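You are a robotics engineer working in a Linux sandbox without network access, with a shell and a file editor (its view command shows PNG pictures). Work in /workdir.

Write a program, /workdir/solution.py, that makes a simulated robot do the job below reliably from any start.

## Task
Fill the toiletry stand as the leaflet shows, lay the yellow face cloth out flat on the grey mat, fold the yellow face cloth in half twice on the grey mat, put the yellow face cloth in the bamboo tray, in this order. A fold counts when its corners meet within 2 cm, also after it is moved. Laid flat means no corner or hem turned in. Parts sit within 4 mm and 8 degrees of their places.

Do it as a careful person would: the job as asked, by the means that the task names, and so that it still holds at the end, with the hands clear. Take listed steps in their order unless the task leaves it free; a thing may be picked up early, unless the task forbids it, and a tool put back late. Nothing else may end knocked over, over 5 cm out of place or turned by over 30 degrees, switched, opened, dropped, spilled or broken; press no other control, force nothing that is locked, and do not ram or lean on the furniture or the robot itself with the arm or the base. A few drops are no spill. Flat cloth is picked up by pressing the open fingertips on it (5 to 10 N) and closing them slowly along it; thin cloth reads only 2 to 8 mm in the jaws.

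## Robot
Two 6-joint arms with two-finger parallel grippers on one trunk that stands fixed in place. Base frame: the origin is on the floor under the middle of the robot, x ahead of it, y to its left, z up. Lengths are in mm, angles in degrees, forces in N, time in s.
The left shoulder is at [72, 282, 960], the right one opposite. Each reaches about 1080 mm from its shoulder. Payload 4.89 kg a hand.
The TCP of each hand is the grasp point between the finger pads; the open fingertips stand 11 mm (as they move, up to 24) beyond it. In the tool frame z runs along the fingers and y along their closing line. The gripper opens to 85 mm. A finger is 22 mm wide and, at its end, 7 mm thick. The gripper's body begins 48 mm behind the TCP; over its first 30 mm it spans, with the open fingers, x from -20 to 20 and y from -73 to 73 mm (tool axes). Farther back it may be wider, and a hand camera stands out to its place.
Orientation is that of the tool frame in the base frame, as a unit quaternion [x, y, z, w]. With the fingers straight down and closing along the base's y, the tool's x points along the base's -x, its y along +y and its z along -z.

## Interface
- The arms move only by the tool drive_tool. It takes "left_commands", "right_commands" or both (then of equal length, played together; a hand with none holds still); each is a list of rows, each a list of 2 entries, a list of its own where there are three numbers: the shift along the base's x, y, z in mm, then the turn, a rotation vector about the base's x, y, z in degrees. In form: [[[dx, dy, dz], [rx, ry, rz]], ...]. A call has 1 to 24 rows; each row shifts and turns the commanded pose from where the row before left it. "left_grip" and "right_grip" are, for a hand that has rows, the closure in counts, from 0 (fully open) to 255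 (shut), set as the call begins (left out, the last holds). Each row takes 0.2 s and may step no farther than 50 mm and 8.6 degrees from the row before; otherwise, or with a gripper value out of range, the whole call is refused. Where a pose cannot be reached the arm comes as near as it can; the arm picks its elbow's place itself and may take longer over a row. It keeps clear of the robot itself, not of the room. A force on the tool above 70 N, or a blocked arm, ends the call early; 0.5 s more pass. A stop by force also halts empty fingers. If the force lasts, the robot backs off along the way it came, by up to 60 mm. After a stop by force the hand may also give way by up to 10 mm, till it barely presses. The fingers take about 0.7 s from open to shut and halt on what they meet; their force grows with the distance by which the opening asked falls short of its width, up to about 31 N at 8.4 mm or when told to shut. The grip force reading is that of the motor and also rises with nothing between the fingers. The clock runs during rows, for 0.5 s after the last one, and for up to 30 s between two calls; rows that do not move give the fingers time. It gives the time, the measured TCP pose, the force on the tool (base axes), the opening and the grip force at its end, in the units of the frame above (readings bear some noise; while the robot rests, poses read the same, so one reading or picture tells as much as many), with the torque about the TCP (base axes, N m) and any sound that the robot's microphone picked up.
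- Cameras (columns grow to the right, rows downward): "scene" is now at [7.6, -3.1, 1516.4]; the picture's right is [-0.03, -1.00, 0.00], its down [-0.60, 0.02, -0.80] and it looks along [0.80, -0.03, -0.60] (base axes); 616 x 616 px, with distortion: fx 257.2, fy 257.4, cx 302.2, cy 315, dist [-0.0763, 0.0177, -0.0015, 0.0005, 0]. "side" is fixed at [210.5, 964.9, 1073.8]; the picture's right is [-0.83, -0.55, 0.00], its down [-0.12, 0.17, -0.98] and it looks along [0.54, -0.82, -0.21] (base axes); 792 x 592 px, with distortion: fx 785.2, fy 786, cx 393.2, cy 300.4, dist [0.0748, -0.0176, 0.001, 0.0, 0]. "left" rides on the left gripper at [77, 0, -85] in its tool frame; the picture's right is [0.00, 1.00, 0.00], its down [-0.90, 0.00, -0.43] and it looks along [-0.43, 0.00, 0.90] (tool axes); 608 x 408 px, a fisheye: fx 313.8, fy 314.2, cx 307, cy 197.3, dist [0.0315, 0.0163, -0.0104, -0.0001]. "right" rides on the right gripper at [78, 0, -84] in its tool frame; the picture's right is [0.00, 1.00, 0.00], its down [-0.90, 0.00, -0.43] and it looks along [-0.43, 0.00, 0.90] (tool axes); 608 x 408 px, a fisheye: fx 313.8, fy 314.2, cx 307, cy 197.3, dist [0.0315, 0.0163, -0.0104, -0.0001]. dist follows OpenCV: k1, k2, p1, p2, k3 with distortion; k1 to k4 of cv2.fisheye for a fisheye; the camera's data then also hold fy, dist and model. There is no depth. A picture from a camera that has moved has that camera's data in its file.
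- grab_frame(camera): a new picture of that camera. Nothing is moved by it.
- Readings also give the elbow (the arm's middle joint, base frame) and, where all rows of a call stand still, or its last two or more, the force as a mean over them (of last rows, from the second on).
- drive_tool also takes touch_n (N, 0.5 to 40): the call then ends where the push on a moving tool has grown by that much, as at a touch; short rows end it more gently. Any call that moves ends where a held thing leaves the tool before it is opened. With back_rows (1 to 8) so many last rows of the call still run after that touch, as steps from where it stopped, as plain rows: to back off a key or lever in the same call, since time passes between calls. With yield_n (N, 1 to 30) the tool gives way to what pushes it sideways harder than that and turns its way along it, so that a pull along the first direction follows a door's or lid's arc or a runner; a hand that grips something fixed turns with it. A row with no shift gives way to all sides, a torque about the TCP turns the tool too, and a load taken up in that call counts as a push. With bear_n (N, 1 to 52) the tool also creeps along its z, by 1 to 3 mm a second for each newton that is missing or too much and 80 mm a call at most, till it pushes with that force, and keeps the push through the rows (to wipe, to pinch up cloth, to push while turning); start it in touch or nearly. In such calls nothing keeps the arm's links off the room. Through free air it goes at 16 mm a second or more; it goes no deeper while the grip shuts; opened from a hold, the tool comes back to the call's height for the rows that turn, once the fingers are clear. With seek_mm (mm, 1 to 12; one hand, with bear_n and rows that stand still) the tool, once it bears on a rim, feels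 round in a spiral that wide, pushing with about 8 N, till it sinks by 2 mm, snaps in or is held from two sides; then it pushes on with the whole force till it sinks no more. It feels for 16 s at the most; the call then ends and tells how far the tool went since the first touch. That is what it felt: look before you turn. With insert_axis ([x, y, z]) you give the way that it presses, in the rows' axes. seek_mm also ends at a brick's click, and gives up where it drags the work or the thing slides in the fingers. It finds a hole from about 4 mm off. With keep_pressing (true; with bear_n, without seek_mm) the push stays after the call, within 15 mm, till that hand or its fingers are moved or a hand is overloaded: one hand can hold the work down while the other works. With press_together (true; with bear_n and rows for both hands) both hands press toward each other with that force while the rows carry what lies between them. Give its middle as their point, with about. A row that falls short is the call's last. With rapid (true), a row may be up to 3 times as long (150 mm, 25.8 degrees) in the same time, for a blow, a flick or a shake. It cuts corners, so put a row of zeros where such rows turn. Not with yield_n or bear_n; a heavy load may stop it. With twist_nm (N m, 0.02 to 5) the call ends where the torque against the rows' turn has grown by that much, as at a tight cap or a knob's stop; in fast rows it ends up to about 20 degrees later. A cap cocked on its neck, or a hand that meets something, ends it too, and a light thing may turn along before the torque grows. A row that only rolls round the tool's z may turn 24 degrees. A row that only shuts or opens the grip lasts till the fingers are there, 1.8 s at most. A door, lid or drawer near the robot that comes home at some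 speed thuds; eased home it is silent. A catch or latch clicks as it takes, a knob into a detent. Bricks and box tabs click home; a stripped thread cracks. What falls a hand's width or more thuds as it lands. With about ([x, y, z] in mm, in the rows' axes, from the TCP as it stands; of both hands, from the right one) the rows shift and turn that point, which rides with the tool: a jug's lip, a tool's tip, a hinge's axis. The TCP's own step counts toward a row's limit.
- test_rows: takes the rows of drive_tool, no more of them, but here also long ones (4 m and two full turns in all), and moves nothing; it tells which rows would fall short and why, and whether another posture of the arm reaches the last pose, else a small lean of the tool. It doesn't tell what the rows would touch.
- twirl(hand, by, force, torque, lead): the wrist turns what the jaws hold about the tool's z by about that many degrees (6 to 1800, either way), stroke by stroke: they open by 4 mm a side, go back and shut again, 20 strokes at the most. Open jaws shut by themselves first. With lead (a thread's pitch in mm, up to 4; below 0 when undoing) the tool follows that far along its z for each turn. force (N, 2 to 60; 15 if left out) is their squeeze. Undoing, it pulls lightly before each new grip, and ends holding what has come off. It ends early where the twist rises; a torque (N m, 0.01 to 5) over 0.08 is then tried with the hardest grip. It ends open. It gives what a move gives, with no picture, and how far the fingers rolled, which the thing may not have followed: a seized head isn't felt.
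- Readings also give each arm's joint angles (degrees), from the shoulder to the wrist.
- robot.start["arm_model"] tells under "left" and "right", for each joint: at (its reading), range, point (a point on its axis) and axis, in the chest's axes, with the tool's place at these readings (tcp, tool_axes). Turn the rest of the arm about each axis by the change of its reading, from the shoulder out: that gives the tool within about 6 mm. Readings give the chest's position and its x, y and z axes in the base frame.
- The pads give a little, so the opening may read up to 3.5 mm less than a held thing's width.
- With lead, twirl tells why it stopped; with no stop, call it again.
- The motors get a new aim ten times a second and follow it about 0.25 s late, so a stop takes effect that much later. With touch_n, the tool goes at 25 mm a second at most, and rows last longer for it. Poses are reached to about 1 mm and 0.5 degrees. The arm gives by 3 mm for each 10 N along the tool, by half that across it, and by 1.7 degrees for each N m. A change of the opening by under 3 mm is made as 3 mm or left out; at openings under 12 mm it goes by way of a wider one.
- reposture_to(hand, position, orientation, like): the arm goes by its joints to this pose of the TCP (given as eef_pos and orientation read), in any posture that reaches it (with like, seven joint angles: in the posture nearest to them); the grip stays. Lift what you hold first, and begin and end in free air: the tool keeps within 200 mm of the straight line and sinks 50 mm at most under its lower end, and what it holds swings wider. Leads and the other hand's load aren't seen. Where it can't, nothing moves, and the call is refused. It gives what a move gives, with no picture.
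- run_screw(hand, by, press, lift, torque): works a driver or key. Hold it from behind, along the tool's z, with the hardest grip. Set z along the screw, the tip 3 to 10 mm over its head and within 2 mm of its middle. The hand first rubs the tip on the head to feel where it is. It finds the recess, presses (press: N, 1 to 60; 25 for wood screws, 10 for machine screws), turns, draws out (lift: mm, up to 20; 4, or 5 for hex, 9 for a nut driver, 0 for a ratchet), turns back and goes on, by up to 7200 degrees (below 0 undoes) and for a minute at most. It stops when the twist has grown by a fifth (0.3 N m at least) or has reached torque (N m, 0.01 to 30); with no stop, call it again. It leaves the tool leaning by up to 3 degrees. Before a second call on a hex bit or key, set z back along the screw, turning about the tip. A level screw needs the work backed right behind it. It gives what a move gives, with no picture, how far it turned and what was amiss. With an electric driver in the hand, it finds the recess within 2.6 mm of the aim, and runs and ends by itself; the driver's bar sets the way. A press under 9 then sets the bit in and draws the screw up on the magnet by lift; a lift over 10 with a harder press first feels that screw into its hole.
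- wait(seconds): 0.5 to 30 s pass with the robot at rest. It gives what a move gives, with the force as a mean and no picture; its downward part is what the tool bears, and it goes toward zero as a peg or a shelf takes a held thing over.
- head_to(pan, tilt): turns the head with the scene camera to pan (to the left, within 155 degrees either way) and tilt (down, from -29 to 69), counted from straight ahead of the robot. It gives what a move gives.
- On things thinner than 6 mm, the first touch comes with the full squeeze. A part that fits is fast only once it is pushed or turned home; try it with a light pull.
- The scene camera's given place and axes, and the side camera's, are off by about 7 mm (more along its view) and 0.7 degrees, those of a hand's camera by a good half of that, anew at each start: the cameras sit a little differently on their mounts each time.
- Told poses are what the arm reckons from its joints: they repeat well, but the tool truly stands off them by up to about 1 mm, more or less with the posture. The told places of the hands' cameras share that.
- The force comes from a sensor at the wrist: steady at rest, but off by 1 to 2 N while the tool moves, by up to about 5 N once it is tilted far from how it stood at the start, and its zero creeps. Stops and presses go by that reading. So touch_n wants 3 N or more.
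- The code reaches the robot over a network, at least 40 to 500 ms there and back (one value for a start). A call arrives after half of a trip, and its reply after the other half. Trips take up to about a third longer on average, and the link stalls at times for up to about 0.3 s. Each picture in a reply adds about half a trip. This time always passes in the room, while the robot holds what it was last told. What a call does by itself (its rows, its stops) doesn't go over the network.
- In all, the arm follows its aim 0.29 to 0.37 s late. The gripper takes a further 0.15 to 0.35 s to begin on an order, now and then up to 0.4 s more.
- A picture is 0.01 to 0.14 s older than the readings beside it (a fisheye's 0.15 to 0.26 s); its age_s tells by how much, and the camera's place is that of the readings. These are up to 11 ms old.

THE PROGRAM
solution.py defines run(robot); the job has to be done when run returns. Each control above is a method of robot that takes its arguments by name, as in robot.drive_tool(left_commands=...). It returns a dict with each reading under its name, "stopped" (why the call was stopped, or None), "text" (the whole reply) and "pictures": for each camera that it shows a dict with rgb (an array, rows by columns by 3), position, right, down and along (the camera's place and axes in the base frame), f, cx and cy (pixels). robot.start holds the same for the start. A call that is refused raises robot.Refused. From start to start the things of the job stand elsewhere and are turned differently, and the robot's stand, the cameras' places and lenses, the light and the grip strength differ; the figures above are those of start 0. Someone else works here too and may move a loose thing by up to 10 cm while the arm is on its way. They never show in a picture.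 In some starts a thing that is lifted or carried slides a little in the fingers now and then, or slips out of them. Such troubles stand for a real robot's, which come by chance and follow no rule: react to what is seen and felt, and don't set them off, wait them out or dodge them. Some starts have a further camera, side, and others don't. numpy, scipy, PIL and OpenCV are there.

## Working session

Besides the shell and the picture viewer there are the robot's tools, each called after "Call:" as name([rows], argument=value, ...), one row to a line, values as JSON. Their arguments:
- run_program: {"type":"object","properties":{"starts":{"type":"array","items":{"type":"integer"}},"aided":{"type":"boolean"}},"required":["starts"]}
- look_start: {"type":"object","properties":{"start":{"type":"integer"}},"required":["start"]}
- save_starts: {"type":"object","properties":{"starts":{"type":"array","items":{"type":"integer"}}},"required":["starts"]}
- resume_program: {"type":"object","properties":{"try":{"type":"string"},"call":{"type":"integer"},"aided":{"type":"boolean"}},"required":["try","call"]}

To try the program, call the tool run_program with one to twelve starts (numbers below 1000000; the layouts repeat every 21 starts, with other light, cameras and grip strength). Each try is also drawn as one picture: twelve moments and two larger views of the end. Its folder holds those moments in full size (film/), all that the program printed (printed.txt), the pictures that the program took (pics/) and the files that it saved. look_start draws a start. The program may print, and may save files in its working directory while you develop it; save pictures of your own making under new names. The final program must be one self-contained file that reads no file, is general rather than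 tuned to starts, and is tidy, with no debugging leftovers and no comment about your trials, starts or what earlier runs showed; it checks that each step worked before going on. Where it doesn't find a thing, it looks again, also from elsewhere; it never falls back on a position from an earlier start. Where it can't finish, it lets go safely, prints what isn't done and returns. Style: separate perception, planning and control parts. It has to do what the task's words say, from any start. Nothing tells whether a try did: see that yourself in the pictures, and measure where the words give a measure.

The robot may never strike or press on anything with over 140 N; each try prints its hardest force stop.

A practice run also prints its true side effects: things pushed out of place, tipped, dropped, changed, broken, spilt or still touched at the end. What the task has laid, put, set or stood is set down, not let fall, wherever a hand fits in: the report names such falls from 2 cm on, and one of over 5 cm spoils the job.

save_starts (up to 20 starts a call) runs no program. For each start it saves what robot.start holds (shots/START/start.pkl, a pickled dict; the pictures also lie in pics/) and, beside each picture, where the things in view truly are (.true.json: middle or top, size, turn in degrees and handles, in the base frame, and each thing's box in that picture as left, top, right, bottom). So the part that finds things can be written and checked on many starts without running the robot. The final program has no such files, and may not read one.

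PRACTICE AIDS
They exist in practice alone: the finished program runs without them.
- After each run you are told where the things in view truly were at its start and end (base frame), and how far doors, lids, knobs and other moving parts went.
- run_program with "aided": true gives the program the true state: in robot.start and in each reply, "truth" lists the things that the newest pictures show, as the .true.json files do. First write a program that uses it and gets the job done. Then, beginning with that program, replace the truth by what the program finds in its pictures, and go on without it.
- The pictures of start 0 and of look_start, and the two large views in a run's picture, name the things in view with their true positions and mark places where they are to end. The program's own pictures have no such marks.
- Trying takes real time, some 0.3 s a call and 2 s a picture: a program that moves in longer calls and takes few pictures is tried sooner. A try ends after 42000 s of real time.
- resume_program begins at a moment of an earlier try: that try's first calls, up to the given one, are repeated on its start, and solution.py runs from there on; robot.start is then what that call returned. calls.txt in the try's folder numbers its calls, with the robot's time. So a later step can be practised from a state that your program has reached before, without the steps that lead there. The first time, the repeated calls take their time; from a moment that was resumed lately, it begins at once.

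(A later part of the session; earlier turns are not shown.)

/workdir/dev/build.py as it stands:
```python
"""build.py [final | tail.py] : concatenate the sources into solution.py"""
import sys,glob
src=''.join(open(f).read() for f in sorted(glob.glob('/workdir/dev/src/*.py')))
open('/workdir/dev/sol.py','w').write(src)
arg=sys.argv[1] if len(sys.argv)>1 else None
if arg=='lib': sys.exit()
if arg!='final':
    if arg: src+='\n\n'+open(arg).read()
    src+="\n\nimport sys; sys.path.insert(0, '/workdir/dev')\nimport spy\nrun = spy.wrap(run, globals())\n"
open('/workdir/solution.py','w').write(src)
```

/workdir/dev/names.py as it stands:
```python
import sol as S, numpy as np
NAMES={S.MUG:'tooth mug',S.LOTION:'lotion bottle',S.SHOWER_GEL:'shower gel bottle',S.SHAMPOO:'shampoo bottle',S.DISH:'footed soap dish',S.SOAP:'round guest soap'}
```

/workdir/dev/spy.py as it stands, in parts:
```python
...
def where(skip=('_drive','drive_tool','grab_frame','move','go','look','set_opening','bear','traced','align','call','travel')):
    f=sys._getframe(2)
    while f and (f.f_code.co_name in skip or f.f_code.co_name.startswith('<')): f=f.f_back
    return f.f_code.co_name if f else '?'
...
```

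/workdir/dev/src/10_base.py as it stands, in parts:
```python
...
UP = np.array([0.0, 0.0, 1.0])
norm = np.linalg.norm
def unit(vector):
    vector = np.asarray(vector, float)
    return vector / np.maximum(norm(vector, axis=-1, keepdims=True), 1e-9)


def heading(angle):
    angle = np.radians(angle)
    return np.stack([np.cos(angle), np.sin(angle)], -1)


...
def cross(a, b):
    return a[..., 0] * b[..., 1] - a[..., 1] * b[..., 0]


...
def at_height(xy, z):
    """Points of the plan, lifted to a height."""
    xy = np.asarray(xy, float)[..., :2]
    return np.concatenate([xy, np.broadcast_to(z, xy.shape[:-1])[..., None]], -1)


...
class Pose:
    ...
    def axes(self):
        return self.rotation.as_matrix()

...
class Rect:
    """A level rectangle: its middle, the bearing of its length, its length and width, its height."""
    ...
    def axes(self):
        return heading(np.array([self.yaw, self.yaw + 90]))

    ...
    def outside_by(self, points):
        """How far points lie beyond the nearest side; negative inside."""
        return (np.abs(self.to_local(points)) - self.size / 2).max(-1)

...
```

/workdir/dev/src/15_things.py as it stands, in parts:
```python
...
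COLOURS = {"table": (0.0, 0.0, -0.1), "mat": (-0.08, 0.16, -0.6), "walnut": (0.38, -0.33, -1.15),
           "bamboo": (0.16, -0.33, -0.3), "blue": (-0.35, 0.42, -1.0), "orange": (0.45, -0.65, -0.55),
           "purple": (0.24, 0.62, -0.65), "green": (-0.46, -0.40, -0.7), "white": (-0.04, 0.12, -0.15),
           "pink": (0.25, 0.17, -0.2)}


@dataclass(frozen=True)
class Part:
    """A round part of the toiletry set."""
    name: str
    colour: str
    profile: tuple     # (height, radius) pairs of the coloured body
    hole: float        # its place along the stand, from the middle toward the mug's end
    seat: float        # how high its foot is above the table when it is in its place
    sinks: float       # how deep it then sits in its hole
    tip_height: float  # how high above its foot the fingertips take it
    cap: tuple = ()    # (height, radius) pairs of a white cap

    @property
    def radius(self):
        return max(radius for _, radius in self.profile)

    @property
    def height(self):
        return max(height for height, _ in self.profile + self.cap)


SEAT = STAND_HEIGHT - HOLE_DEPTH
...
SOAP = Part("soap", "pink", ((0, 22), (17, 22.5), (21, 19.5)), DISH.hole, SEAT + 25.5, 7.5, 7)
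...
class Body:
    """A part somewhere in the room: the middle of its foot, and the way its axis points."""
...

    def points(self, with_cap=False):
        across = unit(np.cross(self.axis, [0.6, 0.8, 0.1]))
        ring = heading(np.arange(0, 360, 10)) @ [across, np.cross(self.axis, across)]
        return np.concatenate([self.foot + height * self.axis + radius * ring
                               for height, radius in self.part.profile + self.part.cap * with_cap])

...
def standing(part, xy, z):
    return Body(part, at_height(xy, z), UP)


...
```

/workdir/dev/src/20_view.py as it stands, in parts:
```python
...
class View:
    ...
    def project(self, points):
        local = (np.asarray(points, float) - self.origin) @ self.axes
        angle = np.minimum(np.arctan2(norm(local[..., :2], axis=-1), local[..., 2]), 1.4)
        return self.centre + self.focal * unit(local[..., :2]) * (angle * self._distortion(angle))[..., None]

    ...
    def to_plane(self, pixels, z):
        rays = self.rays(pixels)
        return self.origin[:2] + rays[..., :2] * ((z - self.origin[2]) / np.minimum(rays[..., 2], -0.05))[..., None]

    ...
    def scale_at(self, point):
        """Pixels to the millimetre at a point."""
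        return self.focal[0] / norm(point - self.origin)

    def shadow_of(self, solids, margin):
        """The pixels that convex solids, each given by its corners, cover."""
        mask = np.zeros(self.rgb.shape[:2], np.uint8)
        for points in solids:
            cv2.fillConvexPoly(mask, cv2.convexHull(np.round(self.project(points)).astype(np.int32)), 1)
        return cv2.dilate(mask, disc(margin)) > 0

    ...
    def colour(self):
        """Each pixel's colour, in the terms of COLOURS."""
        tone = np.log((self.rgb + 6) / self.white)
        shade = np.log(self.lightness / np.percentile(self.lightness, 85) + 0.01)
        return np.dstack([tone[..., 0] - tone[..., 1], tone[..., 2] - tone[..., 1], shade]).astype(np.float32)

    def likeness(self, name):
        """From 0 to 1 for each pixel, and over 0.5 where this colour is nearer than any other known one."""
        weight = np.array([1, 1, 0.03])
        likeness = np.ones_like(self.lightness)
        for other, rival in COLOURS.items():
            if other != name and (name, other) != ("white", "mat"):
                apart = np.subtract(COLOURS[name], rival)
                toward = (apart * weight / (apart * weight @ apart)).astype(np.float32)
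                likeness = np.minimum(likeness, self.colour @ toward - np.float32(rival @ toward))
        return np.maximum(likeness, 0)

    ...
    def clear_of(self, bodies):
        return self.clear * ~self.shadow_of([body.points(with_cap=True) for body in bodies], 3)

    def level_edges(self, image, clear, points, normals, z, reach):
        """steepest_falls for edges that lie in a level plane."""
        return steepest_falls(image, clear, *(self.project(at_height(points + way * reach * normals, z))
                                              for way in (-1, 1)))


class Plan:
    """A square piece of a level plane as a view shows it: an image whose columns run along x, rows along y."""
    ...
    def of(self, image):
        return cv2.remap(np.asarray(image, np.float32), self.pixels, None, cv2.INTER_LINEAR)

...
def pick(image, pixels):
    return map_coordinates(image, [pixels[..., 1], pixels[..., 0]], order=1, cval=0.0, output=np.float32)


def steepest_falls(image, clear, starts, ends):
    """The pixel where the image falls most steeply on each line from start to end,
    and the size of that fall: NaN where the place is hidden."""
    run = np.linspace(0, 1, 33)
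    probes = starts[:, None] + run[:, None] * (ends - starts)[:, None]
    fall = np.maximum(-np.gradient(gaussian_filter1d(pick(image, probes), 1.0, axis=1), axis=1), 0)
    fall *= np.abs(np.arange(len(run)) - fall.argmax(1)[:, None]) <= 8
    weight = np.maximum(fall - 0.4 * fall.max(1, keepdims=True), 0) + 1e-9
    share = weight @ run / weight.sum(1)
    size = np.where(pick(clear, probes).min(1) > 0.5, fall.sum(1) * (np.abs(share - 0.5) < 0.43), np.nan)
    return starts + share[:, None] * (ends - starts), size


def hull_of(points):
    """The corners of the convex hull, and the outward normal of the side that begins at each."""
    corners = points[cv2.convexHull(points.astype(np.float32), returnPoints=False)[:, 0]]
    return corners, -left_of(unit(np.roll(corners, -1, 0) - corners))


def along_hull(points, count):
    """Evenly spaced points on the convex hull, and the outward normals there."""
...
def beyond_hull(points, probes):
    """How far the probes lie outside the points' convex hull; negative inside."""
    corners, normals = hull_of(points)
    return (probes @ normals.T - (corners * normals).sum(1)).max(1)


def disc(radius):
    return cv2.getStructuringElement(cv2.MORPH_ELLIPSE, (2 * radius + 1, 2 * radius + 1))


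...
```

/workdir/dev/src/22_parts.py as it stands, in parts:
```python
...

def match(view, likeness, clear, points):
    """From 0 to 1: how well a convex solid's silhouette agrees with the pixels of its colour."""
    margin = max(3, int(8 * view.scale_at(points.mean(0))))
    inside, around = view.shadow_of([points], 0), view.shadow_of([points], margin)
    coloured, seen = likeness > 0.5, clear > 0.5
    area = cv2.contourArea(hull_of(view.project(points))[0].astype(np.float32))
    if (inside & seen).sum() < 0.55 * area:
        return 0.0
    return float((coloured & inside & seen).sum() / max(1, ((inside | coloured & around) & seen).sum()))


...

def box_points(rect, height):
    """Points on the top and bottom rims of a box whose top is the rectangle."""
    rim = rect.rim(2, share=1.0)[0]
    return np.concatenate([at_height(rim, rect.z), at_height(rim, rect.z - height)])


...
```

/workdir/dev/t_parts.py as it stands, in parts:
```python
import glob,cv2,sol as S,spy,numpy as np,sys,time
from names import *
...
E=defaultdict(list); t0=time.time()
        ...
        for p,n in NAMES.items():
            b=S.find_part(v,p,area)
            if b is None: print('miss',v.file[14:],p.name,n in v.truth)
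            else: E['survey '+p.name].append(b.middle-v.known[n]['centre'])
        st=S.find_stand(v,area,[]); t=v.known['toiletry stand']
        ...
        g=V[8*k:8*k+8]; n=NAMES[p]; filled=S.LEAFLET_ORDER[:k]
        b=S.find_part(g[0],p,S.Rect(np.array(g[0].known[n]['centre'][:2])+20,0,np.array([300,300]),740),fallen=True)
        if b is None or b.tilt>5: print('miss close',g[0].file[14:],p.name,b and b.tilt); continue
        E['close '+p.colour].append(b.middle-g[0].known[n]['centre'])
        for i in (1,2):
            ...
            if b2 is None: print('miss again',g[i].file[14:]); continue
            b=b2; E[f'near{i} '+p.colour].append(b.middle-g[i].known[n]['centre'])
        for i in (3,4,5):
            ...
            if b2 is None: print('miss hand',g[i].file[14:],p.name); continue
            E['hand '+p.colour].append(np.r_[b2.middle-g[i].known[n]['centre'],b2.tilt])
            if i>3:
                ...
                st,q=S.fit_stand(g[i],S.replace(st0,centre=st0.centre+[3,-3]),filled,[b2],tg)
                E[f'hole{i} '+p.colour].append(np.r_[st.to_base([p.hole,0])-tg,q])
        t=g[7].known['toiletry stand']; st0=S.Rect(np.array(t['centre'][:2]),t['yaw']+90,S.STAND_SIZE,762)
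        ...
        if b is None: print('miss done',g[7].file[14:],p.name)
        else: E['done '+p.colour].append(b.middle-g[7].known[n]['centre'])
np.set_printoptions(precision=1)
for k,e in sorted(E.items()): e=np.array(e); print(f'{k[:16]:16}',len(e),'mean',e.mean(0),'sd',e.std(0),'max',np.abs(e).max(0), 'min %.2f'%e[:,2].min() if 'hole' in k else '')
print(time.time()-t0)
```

View /tmp/m.png

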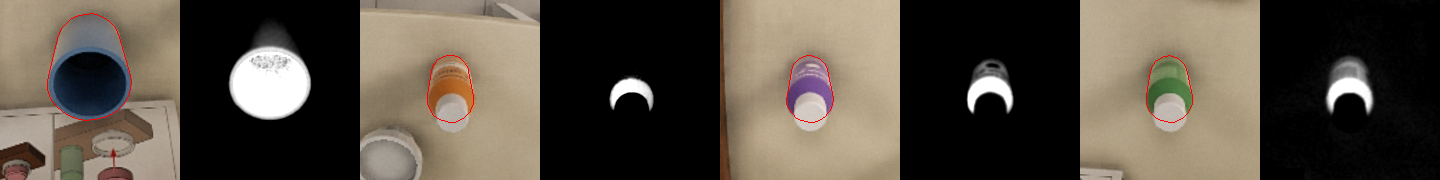

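```bash
cd /workdir/dev; python3 - <<'E'
p='src/20_view.py'; s=open(p).read()
a=s.index("def steepest_falls"); b=s.index("def hull_of")
s=s[:a]+'''def edges_between(image, clear, starts, ends):
    """The pixel on each line from start to end where the image falls most steeply (a colour image: where it
    changes most), and the size of that step: NaN where the place is hidden."""
    run = np.linspace(0, 1, 33)
    probes = starts[:, None] + run[:, None] * (ends - starts)[:, None]
    slopes = [np.gradient(gaussian_filter1d(pick(layer, probes), 1.0, axis=1), axis=1)
              for layer in np.moveaxis(np.atleast_3d(image), -1, 0)]
    step = np.maximum(-slopes[0], 0) if len(slopes) == 1 else norm(slopes, axis=0)
    step *= np.abs(np.arange(len(run)) - step.argmax(1)[:, None]) <= 8
    weight = np.maximum(step - 0.5 * step.max(1, keepdims=True), 0) + 1e-9
    share = weight @ run / weight.sum(1)
    size = np.where(pick(clear, probes).min(1) > 0.5, step.sum(1) * (np.abs(share - 0.5) < 0.43), np.nan)
    return starts + share[:, None] * (ends - starts), size


'''+s[b:]
s=s.replace('''        """steepest_falls for edges that lie in a level plane."""
        return steepest_falls(image, clear, *(self.project(at_height(points + way * reach * normals, z))
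                                              for way in (-1, 1)))''','''        """edges_between, across edges that lie in a level plane."""
        starts, ends = (self.project(at_height(points + way * reach * normals, z)) for way in (-1, 1))
        return edges_between(image, clear, starts, ends)''')
s=s.replace("body.points(with_cap=True) for body in bodies]","solid for body in bodies for solid in body.solids]")
s=s.replace('''        return np.dstack([tone[..., 0] - tone[..., 1], tone[..., 2] - tone[..., 1], shade]).astype(np.float32)
''','''        colour = np.dstack([tone[..., 0] - tone[..., 1], tone[..., 2] - tone[..., 1], shade])
        return (colour * COLOUR_WEIGHTS).astype(np.float32)
''')
s=s.replace('''        weight = np.array([1, 1, 0.03])
''','')
s=s.replace('''                apart = np.subtract(COLOURS[name], rival)
                toward = (apart * weight / (apart * weight @ apart)).astype(np.float32)
                likeness = np.minimum(likeness, self.colour @ toward - np.float32(rival @ toward))''','''                apart = np.subtract(COLOURS[name], rival) * COLOUR_WEIGHTS
                toward = (apart / (apart @ apart)).astype(np.float32)
                likeness = np.minimum(likeness, self.colour @ toward - np.float32(rival * COLOUR_WEIGHTS @ toward))''')
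open(p,'w').write(s)
p='src/15_things.py'; s=open(p).read()
s=s.replace('''           "pink": (0.25, 0.17, -0.2)}
''','''           "pink": (0.25, 0.17, -0.2)}
COLOUR_WEIGHTS = np.array([1, 1, 0.2])
''')
a=s.index("    def points(self"); b=s.index("    @property\n    def middle")
s=s[:a]+'''    @property
    def solids(self):
        """Points on the coloured body and, if there is one, on the cap."""
        across = unit(np.cross(self.axis, [0.6, 0.8, 0.1]))
        ring = heading(np.arange(0, 360, 12)) @ [across, np.cross(self.axis, across)]
        return [np.concatenate([self.foot + height * self.axis + radius * ring for height, radius in profile])
                for profile in (self.part.profile, self.part.cap) if profile]

'''+s[b:]
open(p,'w').write(s)
p='src/22_parts.py'; s=open(p).read()
a=s.index("def match("); b=s.index("def box_points")
s=s[:a]+'''def silhouette_edges(view, clear, body, reach):
    """For each solid of the body: the edges near its silhouette, as edges_between gives them."""
    silhouettes, edges = [view.project(solid) for solid in body.solids], []
    reach = reach * view.scale_at(body.middle)
    for i, silhouette in enumerate(silhouettes):
        rim, normals = along_hull(silhouette, 32 if i else 64)
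        for in_front in silhouettes[i + 1:]:
            visible = beyond_hull(in_front, rim) > reach / 2
            rim, normals = rim[visible], normals[visible]
        edges.append(edges_between(view.colour, clear, rim - normals * reach, rim + normals * reach))
    return edges


def match(view, likeness, clear, body):
    """From 0 to 1: how well the picture agrees with the body, in its outline and in its colour."""
    scale = view.scale_at(body.middle)
    errors, steps = np.concatenate([[beyond_hull(view.project(solid), pixels), step] for solid, (pixels, step)
                                    in zip(body.solids, silhouette_edges(view, clear, body, 3.5))], axis=1)
    outline = np.sum((np.abs(errors) < max(1.3, 1.3 * scale)) & (steps > WEAKEST_EDGE))
    outline /= max(np.isfinite(steps).sum(), 0.4 * len(steps))
    coloured = (likeness > 0.5) & (clear > 0.5)
    inside = view.shadow_of(body.solids[:1], 0) & ~view.shadow_of(body.solids[1:], 0) & (clear > 0.5)
    around = view.shadow_of(body.solids, int(8 * scale) + 2) & ~view.shadow_of(body.solids, int(1.5 * scale) + 1)
    filled = (coloured & inside).sum() / max(inside.sum(), 1)
    spilt = (coloured & around).sum() / max(around.sum(), 1)
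    return float(outline * min(1.0, filled / 0.25) * (1 - spilt))


def fit_body(view, clear, body, shifts, turns=(), pivot=None, reaches=(6, 4, 2.5)):
    """Move a body till its silhouette lies on the picture's edges.
    shifts are vectors and turns are rotation vectors, each as long as that motion is likely to be."""
    pivot = body.middle if pivot is None else pivot
    shifts, turns = np.reshape(shifts, (-1, 3)), np.reshape(turns, (-1, 3))
    scale, solids = view.scale_at(body.middle), [solid - pivot for solid in body.solids]

    def motion(values):
        turn = Rotation.from_rotvec(values[len(shifts):] @ turns, degrees=True)
        return pivot + values[:len(shifts)] @ shifts, turn

    def moved(values):
        place, turn = motion(values)
        return Body(body.part, place + turn.apply(body.foot - pivot), turn.apply(body.axis))

    def misfit(values, seen):
        place, turn = motion(values)
        return np.concatenate([beyond_hull(view.project(place + turn.apply(solid)), pixels) / scale
                               for solid, pixels in zip(solids, seen)] + [0.4 * values])

    values = np.zeros(len(shifts) + len(turns))
    for reach in reaches:
        seen = [pixels[step > WEAKEST_EDGE] for pixels, step in silhouette_edges(view, clear, moved(values), reach)]
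        values = least_squares(misfit, values, args=(seen,), loss="cauchy", f_scale=reach / 5, ftol=1e-3).x
    return moved(values)


def spots_of(view, likeness, part, area):
    """Pixels in the middle of patches that have the part's colour and about its size."""
    z = area.z + part.profile[-1][0] * 0.75
    plan = Plan(view, area.centre, area.size.max() / 2, z, pitch=3.0)
    patch = plan.of(likeness * view.clear > 0.5)
    score = cv2.GaussianBlur(patch, (0, 0), part.radius / 6) - cv2.GaussianBlur(patch, (0, 0), part.radius / 1.5)
    peaks = (score > 0.15) & (score == cv2.dilate(score, disc(6))) & (area.outside_by(plan.points) < 0)
    return plan.pixels[peaks][np.argsort(-score[peaks])][:6]


def upright_guesses(view, part, spot, z):
    return [standing(part, view.to_plane(spot, z + part.profile[-1][0] * share), z) for share in (0.55, 0.75, 0.95)]


def fallen_guesses(view, part, spot, z):
    if part.height < 2 * part.radius:
        return [Body(part, at_height(view.to_plane(spot, z + part.height / 2), z + part.height), -UP)]
    middle = at_height(view.to_plane(spot, z + part.radius), z + part.radius)
    return [Body(part, middle - axis * (part.profile[-1][0] / 2 + along), axis)
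            for axis in at_height(heading(np.arange(0, 360, 22.5)), 0) for along in (-9, 0, 9)]


def fit_resting(view, clear, body):
    """fit_body, by the motions that leave the body resting on a level surface."""
    return fit_body(view, clear, body, 10 * np.eye(3)[:2], 20 * UP if 45 < body.tilt < 135 else ())


def find_part(view, part, area, guesses=upright_guesses):
    """The part on the table within an area, or None, and how well it matches."""
    likeness = view.likeness(part.colour)
    best, best_match = None, GOOD_MATCH
    for spot in spots_of(view, likeness, part, area):
        for guess in guesses(view, part, spot, area.z):
            body = fit_resting(view, view.clear, guess)
            quality = match(view, likeness, view.clear, body)
            if quality > best_match:
                best, best_match = body, quality
    return best, best_match


def find_again(view, body, others=()):
    """The body once more, near where it is thought to rest, or None."""
    clear = view.clear_of(others)
    found = fit_resting(view, clear, body)
    return found if match(view, view.likeness(body.part.colour), clear, found) > GOOD_MATCH else None


def find_in_hand(view, body):
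    """Where a held body has slid or tipped to between the fingers, or None."""
    likeness, hand = view.likeness(body.part.colour), view.hand_pose
    closing = hand.axes[:, 1]
    shifts, turns = [8 * UP, np.cross(closing, UP), 0.5 * closing], 3 * closing * (body.part is not SOAP)
    fits = [fit_body(view, view.clear, replace(body, foot=body.foot - slide * UP), shifts, turns, hand.pos)
            for slide in np.arange(0, body.part.height - body.part.tip_height, 7)]
    matches = [match(view, likeness, view.clear, fit) - 0.01 * i for i, fit in enumerate(fits)]
    return fits[int(np.argmax(matches))] if max(matches) > GOOD_MATCH * 0.8 else None


'''+s[b:]
s=s.replace("def silhouette_edges","WEAKEST_EDGE, GOOD_MATCH = 0.05, 0.45\n\n\ndef silhouette_edges",1)
open(p,'w').write(s)
s=open('t_parts.py').read()
s=s.replace("b=S.find_part(v,p,area)","b,q=S.find_part(v,p,area)").replace("E['survey '+p.name].append(b.middle-v.known[n]['centre'])","E['survey '+p.colour].append(np.r_[(b.middle-v.known[n]['centre'])[:2],q])")
s=s.replace("b=S.find_part(g[0],p,S.Rect(np.array(g[0].known[n]['centre'][:2])+20,0,np.array([300,300]),740),fallen=True)","ar=S.Rect(np.array(g[0].known[n]['centre'][:2])+20,0,np.array([300,300]),740); b,q=S.find_part(g[0],p,ar); E['xfall '+p.colour].append([0,q,S.find_part(g[0],p,ar,S.fallen_guesses)[1]]) if run[-1]=='0' else 0")
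s=s.replace("E['close '+p.colour].append(b.middle-g[0].known[n]['centre'])","E['close '+p.colour].append(np.r_[(b.middle-g[0].known[n]['centre'])[:2],q])")
s=s.replace("import glob,","M=[]\ndef miss(*a): M.append(' '.join(str(x).replace('021_start','').replace('.pkl','') for x in a))\nimport glob,").replace("print('miss","miss('")
s=s.replace("for k,e in sorted(E.items())","print(len(M),M[:25])\nfor k,e in sorted(E.items())").replace("if 'hole' in k else","if k[:4] in('hole','surv','clos') else").replace(",'max',np.abs(e).max(0)",",'mx',np.abs(e).max(0)").replace("'mean',","")
s=s.replace("E[f'near{i} '+p.colour]","E[f'near{i} '+('bottle' if p.cap else p.colour)]").replace("E['hand '+p.colour]","E['hand '+('bottle' if p.cap else p.colour)]").replace("E[f'hole{i} '+p.colour]","E[f'hole{i} '+('bottle' if p.cap else p.colour)]").replace("E['done '+p.colour]","E['done '+('bottle' if p.cap else p.colour)]")
open('t_parts.py','w').write(s)
E
python3 build.py lib; python3 t_parts.py
```

```text
13 [' 0/v034_survey lotion bottle True', ' done 0/v162_done soap', ' 1/v032_survey mug True', ' stand 1/v034_survey', ' 12/v034_survey soap dish True', ' 15/v032_survey mug True', ' 15/v032_survey shampoo bottle True', ' done 15/v160_done soap', ' done 17/v161_done soap', ' done 2/v162_done soap', ' 20/v032_survey mug True', ' 9/v032_survey lotion bottle True', ' done 9/v161_done soap']
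close blue       8 [-0.2  0.4  0.9] sd [1.  0.3 0. ] mx [1.4 0.8 0.9] min 0.89
close green      8 [0.2 0.1 0.7] sd [1.  0.2 0. ] mx [1.9 0.4 0.8] min 0.69
close orange     8 [-0.   0.   0.6] sd [1.2 0.4 0. ] mx [1.8 0.8 0.7] min 0.59
close pink       8 [0.6 0.4 1. ] sd [1.  0.6 0. ] mx [2.2 1.5 1. ] min 1.00
close purple     8 [ 0.2 -0.   0.8] sd [1.  0.3 0. ] mx [1.5 0.6 0.9] min 0.79
close white      8 [0.5 0.2 1. ] sd [0.7 0.4 0. ] mx [1.5 0.8 1. ] min 0.94
done blue        8 [ 0.   0.1 -0.5] sd [0.9 0.4 0. ] mx [1.5 0.6 0.5] 
done bottle      24 [0.6 0.2 0.5] sd [1.  0.5 0. ] mx [2.4 1.1 0.5] 
done pink        3 [-1.2  1.   0. ] sd [0.5 0.9 0. ] mx [1.8 2.1 0. ] 
done white       8 [0.1 0.5 0.5] sd [0.8 0.5 0. ] mx [1.3 1.3 0.5] 
hand blue        24 [ 0.9  0.2 -2.9  0.8] sd [0.9 0.5 0.7 0.6] mx [2.3 1.3 4.1 2.8] 
hand bottle      72 [ 2.2 -0.2 -2.4  3.7] sd [3.9 0.9 2.  2.8] mx [10.7  2.9  5.9 13.8] 
hand pink        24 [ 1.2  0.1 -1.   0.5] sd [0.9 0.5 1.1 0.2] mx [2.9 1.1 2.7 0.9] 
hand white       24 [ 0.7  0.3 -1.2  1.9] sd [1.8 0.5 3.3 0.8] mx [4.2 1.2 7.4 3.2] 
hole4 blue       8 [-0.8 -0.   1. ] sd [0.8 0.8 0. ] mx [1.7 1.5 1. ] min 0.98
hole4 bottle     24 [-0.6  0.3  1. ] sd [1.  0.7 0. ] mx [2.2 1.3 1. ] min 0.96
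hole4 pink       8 [0.9 0.4 0.9] sd [0.8 0.5 0.1] mx [2.2 1.2 1. ] min 0.72
hole4 white      8 [-0.5  0.6  1. ] sd [1.  0.7 0. ] mx [2. 2. 1.] min 0.95
hole5 blue       8 [-0.8  0.   1. ] sd [0.8 0.8 0. ] mx [1.8 1.4 1. ] min 0.98
hole5 bottle     24 [-0.7  0.3  1. ] sd [1.  0.6 0. ] mx [2.2 1.2 1. ] min 0.92
hole5 pink       8 [0.6 0.4 0.8] sd [0.9 0.4 0.2] mx [2.1 0.9 1. ] min 0.58
hole5 white      8 [0.1 0.6 1. ] sd [1.  0.7 0. ] mx [1.6 1.8 1. ] min 0.94
near1 blue       8 [-0.2  0.3  0.5] sd [1.  0.3 0. ] mx [1.6 0.7 0.5] 
near1 bottle     24 [0.4 0.  0.5] sd [1.  0.4 0. ] mx [2.7 0.7 0.5] 
near1 pink       8 [0.7 0.3 0.5] sd [1.  0.5 0. ] mx [2.2 1.2 0.5] 
near1 white      8 [0.4 0.1 0.5] sd [0.8 0.4 0. ] mx [1.7 0.8 0.5] 
near2 blue       8 [-0.   0.2  0.5] sd [0.8 0.3 0. ] mx [1.3 0.6 0.5] 
near2 bottle     24 [ 1.2 -0.   0.5] sd [1.3 0.4 0. ] mx [5.1 0.9 0.5] 
near2 pink       8 [0.6 0.3 0.5] sd [1.2 0.6 0. ] mx [2.6 1.1 0.5] 
near2 white      8 [0.4 0.1 0.5] sd [0.8 0.4 0. ] mx [1.4 0.9 0.5] 
stand            15 [-0.9  0.9 -0.1] sd [1.  0.6 0.3] mx [2.4 1.9 0.4] 
survey blue      13 [-1.5  1.1  0.6] sd [3.7 4.4 0.1] mx [ 9.2 11.9  0.7] min 0.45
survey green     15 [0.1 0.8 0.8] sd [1.3 0.9 0.1] mx [2.3 3.1 1. ] min 0.67
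survey orange    14 [0.1 0.5 0.8] sd [1.7 0.7 0.1] mx [3.7 2.7 0.9] min 0.64
survey pink      16 [ 31.7 -28.5   1. ] sd [120.9 114.    0.1] mx [499.8 470.1   1. ] min 0.75
survey purple    16 [0.4 0.2 0.8] sd [1.2 0.5 0.1] mx [2.5 1.1 1. ] min 0.67
survey white     15 [0.7 0.5 1. ] sd [0.8 0.7 0. ] mx [2.  1.9 1. ] min 0.89
tray             8 [0.5 0.4 0.2] sd [0.9 0.8 0.2] mx [1.7 2.  0.4] 
xfall blue       2 [0.  0.9 0.5] sd [0. 0. 0.] mx [0.  0.9 0.5] 
xfall green      2 [0.  0.7 0.5] sd [0. 0. 0.] mx [0.  0.8 0.5] 
xfall orange     2 [0.  0.6 0.5] sd [0. 0. 0.] mx [0.  0.7 0.5] 
xfall pink       2 [0. 1. 1.] sd [0. 0. 0.] mx [0. 1. 1.] 
xfall purple     2 [0.  0.9 0.5] sd [0. 0. 0.] mx [0.  0.9 0.5] 
xfall white      2 [0.  1.  0.5] sd [0. 0. 0.] mx [0.  1.  0.5] 
64.56708359718323
```

```bash
cd /workdir/dev && ls && ls src && wc -l src/* && cat build.py && cat src/10_base.py src/15_things.py
```

```text
__pycache__
build.py
cl0.py
f2.py
lib0.py
mont.py
names.py
queue.txt
sol.py
spy.py
src
t_col.py
t_parts.py
tail_data.py
tops.py
tv.py
10_base.py
15_things.py
20_view.py
22_parts.py
40_control.py
  198 src/10_base.py
   87 src/15_things.py
  237 src/20_view.py
  206 src/22_parts.py
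   90 src/40_control.py
  818 total
"""build.py [final | tail.py] : concatenate the sources into solution.py"""
import sys,glob
src=''.join(open(f).read() for f in sorted(glob.glob('/workdir/dev/src/*.py')))
open('/workdir/dev/sol.py','w').write(src)
arg=sys.argv[1] if len(sys.argv)>1 else None
if arg=='lib': sys.exit()
if arg!='final':
    if arg: src+='\n\n'+open(arg).read()
    src+="\n\nimport sys; sys.path.insert(0, '/workdir/dev')\nimport spy\nrun = spy.wrap(run, globals())\n"
open('/workdir/solution.py','w').write(src)
"""Fill the toiletry stand, then spread the face cloth, fold it twice and put it in the tray.

Lengths are in mm, angles in degrees and forces in N, all in the robot's base frame.
The parts of this file: geometry, what is known of the things, perception, planning, control, the job.
"""
from dataclasses import dataclass, replace
from functools import cached_property
from itertools import combinations, product

import cv2
import numpy as np
from scipy.ndimage import gaussian_filter1d, map_coordinates
from scipy.optimize import least_squares
from scipy.spatial.transform import Rotation


class Trouble(Exception):
    """The job cannot go on."""


# ======================================================================================================
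# Geometry
# ======================================================================================================

HANDS = ("left", "right")
SIDE = {"left": 1, "right": -1}
OTHER = {"left": "right", "right": "left"}
FINGERS_DOWN = Rotation.from_quat([0, 1, 0, 0])
UP = np.array([0.0, 0.0, 1.0])
norm = np.linalg.norm


def unit(vector):
    vector = np.asarray(vector, float)
    return vector / np.maximum(norm(vector, axis=-1, keepdims=True), 1e-9)


def heading(angle):
    angle = np.radians(angle)
    return np.stack([np.cos(angle), np.sin(angle)], -1)


def bearing(vector):
    return float(np.degrees(np.arctan2(vector[1], vector[0])))


def wrap(angle, period=360.0):
    return (angle + period / 2) % period - period / 2


def cross(a, b):
    return a[..., 0] * b[..., 1] - a[..., 1] * b[..., 0]


def left_of(vector):
    return np.stack([-vector[..., 1], vector[..., 0]], -1)


def at_height(xy, z):
    """Points of the plan, lifted to a height."""
    xy = np.asarray(xy, float)[..., :2]
    return np.concatenate([xy, np.broadcast_to(z, xy.shape[:-1])[..., None]], -1)


def tilting(lean):
    return Rotation.from_rotvec([lean[1], -lean[0], 0], degrees=True)


class Pose:
    """A hand's TCP. From fingers down and closing along y, it turns by yaw and then leans:
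    the lean is a vector in the plan that says where the fingers point and by how many degrees."""

    def __init__(self, pos, yaw=0.0, lean=(0.0, 0.0)):
        self.pos, self.yaw, self.lean = np.array(pos, float), float(yaw), np.array(lean, float)

    @classmethod
    def from_reading(cls, pos, quaternion, yaw_near):
        rotation = Rotation.from_quat(quaternion)
        along = rotation.as_matrix()[:, 2]
        lean = unit(along[:2]) * np.degrees(np.arccos(np.clip(-along[2], -1, 1)))
        yaw = (tilting(lean).inv() * rotation * FINGERS_DOWN.inv()).as_rotvec(degrees=True)[2]
        return cls(pos, yaw_near + wrap(yaw - yaw_near), lean)

    @cached_property
    def rotation(self):
        return tilting(self.lean) * Rotation.from_euler("z", self.yaw, degrees=True) * FINGERS_DOWN

    @cached_property
    def axes(self):
        return self.rotation.as_matrix()

    def to_base(self, points):
        return self.pos + np.asarray(points, float) @ self.axes.T

    def to_tool(self, points):
        return (np.asarray(points, float) - self.pos) @ self.axes

    def moved(self, shift):
        return Pose(self.pos + shift, self.yaw, self.lean)

    def up(self, rise):
        return self.moved([0, 0, rise])

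    def at(self, pos):
        return Pose(pos, self.yaw, self.lean)

    def toward(self, other, share):
        return Pose(self.pos + share * (other.pos - self.pos), self.yaw + share * (other.yaw - self.yaw),
                    self.lean + share * (other.lean - self.lean))


@dataclass(frozen=True)
class Rect:
    """A level rectangle: its middle, the bearing of its length, its length and width, its height."""
    centre: np.ndarray
    yaw: float
    size: np.ndarray
    z: float

    @property
    def axes(self):
        return heading(np.array([self.yaw, self.yaw + 90]))

    def to_base(self, local):
        return self.centre + np.asarray(local, float) @ self.axes

    def to_local(self, points):
        return (np.asarray(points, float)[..., :2] - self.centre) @ self.axes.T

    def outside_by(self, points):
        """How far points lie beyond the nearest side; negative inside."""
        return (np.abs(self.to_local(points)) - self.size / 2).max(-1)

    @property
    def corners(self):
        return self.to_base(np.array([[1, 1], [-1, 1], [-1, -1], [1, -1]]) * self.size / 2)

    def rim(self, count, share=0.9):
        """Points along the four sides, and the outward normals there."""
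        run = np.linspace(-share, share, count)[:, None]
        normals = np.repeat([[1, 0], [0, 1], [-1, 0], [0, -1]], count, axis=0)
        points = (normals + np.tile(run, (4, 1)) * left_of(normals)) * self.size / 2
        return self.to_base(points), normals @ self.axes


def enclosing_rect(points, z, yaw_near=0.0):
    """The smallest rectangle round the points, with its first axis within 45 degrees of yaw_near."""
    centre, size, yaw = cv2.minAreaRect(np.asarray(points, np.float32))
    if abs(wrap(yaw - yaw_near, 180)) > 45:
        size = size[::-1]
    return Rect(np.array(centre), yaw_near + wrap(yaw - yaw_near, 90), np.array(size), z)


# ------------------------------------------------------------------------------------------------------
# The arms and hands
# ------------------------------------------------------------------------------------------------------

ARM_BASE = {hand: np.array([60.0, 420.0 * SIDE[hand], 960.0]) for hand in HANDS}
TOOL_LENGTH, WRIST_OFFSET, WRIST_LINK, LONGEST_SPAN = 242.0, 134.0, 100.0, 810.0
FULL_OPENING = 85.0
YAW_RANGE = 155.0


def wrist_span(hand, pose):
    """The distance from shoulder to wrist that a pose needs."""
    along = pose.axes[:, 2]
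    wrist = pose.pos - TOOL_LENGTH * along - ARM_BASE[hand]
    offset = np.degrees(np.arcsin(min(1.0, WRIST_OFFSET / norm(wrist[:2]))))
    outward = heading(bearing(wrist) + SIDE[hand] * offset)
    wrist = wrist - WRIST_LINK * unit(np.cross(along, at_height(left_of(outward), 0)))
    return float(np.hypot(wrist[:2] @ outward, wrist[2]))


def outward_from(hand, point):
    return unit(np.asarray(point)[:2] - ARM_BASE[hand][:2])


def yaw_is_possible(hand, point, yaw):
    return abs(yaw - bearing(outward_from(hand, point))) <= YAW_RANGE


def within_reach(hand, pose):
    """The pose, leaning away from the robot by as much more as the arm needs to get there."""
    if wrist_span(hand, pose) <= LONGEST_SPAN:
        return pose
    outward, low, high = outward_from(hand, pose.pos), 0.0, 50.0
    for _ in range(9):
        middle = (low + high) / 2
        if wrist_span(hand, Pose(pose.pos, pose.yaw, pose.lean + middle * outward)) <= LONGEST_SPAN:
            high = middle
        else:
            low = middle
    return Pose(pose.pos, pose.yaw, pose.lean + high * outward)


def tip_length(opening):
    """How far the fingertips stand beyond the TCP."""
    return float(np.interp(opening, [0, 30, 50, 70, FULL_OPENING], [24, 23.5, 21, 16.5, 11]))


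# ======================================================================================================
# What is known of the things
# ======================================================================================================

USUAL_TABLE_HEIGHT = 740.0   # where the survey begins; it measures the true height
MAT_THICKNESS = 3.0
STAND_SIZE, STAND_HEIGHT, HOLE_DEPTH = np.array([318.0, 72.0]), 22.0, 16.0
TRAY_SIZE, TRAY_HEIGHT, TRAY_FLOOR = np.array([195.0, 195.0]), 26.0, 6.0

# Log red/green, log blue/green and log lightness, each counted from the table's.
COLOURS = {"table": (0.0, 0.0, -0.1), "mat": (-0.08, 0.16, -0.6), "walnut": (0.38, -0.33, -1.15),
           "bamboo": (0.16, -0.33, -0.3), "blue": (-0.35, 0.42, -1.0), "orange": (0.45, -0.65, -0.55),
           "purple": (0.24, 0.62, -0.65), "green": (-0.46, -0.40, -0.7), "white": (-0.04, 0.12, -0.15),
           "pink": (0.25, 0.17, -0.2)}
COLOUR_WEIGHTS = np.array([1, 1, 0.2])


@dataclass(frozen=True)
class Part:
    """A round part of the toiletry set."""
    name: str
    colour: str
    profile: tuple     # (height, radius) pairs of the coloured body
    hole: float        # its place along the stand, from the middle toward the mug's end
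    seat: float        # how high its foot is above the table when it is in its place
    sinks: float       # how deep it then sits in its hole
    tip_height: float  # how high above its foot the fingertips take it
    cap: tuple = ()    # (height, radius) pairs of a white cap

    @property
    def radius(self):
        return max(radius for _, radius in self.profile)

    @property
    def height(self):
        return max(height for height, _ in self.profile + self.cap)


SEAT = STAND_HEIGHT - HOLE_DEPTH
BOTTLE, CAP = ((0, 14.2), (6, 15), (59, 15), (64, 13.5), (68, 10.5)), ((68, 9.6), (85, 9.6))
MUG = Part("mug", "blue", ((0, 24.5), (6, 25.5), (75, 25.5)), 122, SEAT, HOLE_DEPTH, 22)
LOTION = Part("lotion bottle", "orange", BOTTLE, 60, SEAT, HOLE_DEPTH, 22, CAP)
SHOWER_GEL = Part("shower gel bottle", "purple", BOTTLE, 6, SEAT, HOLE_DEPTH, 22, CAP)
SHAMPOO = Part("shampoo bottle", "green", BOTTLE, -48, SEAT, HOLE_DEPTH, 22, CAP)
DISH = Part("soap dish", "white", ((0, 21), (20, 21.5), (20, 29), (33, 29)), -114, SEAT, HOLE_DEPTH, 19)
SOAP = Part("soap", "pink", ((0, 22), (17, 22.5), (21, 19.5)), DISH.hole, SEAT + 25.5, 7.5, 7)
LEAFLET_ORDER = (MUG, LOTION, SHOWER_GEL, SHAMPOO, DISH, SOAP)
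STAND_PARTS = LEAFLET_ORDER[:-1]


@dataclass(frozen=True)
class Body:
    """A part somewhere in the room: the middle of its foot, and the way its axis points."""
    part: Part
    foot: np.ndarray
    axis: np.ndarray

    @property
    def solids(self):
        """Points on the coloured body and, if there is one, on the cap."""
        across = unit(np.cross(self.axis, [0.6, 0.8, 0.1]))
        ring = heading(np.arange(0, 360, 12)) @ [across, np.cross(self.axis, across)]
        return [np.concatenate([self.foot + height * self.axis + radius * ring for height, radius in profile])
                for profile in (self.part.profile, self.part.cap) if profile]

    @property
    def middle(self):
        return self.foot + self.axis * self.part.height / 2

    @property
    def tilt(self):
        return float(np.degrees(np.arccos(np.clip(self.axis[2], -1, 1))))

    def carried(self, old, new):
        """Where it is after the hand that holds it went from one pose to another."""
        return Body(self.part, new.to_base(old.to_tool(self.foot)), new.axes @ old.axes.T @ self.axis)


def standing(part, xy, z):
    return Body(part, at_height(xy, z), UP)


def seated(part, stand):
    """The part in its place in the stand."""
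    return standing(part, stand.to_base([part.hole, 0]), stand.z - STAND_HEIGHT + part.seat)
```

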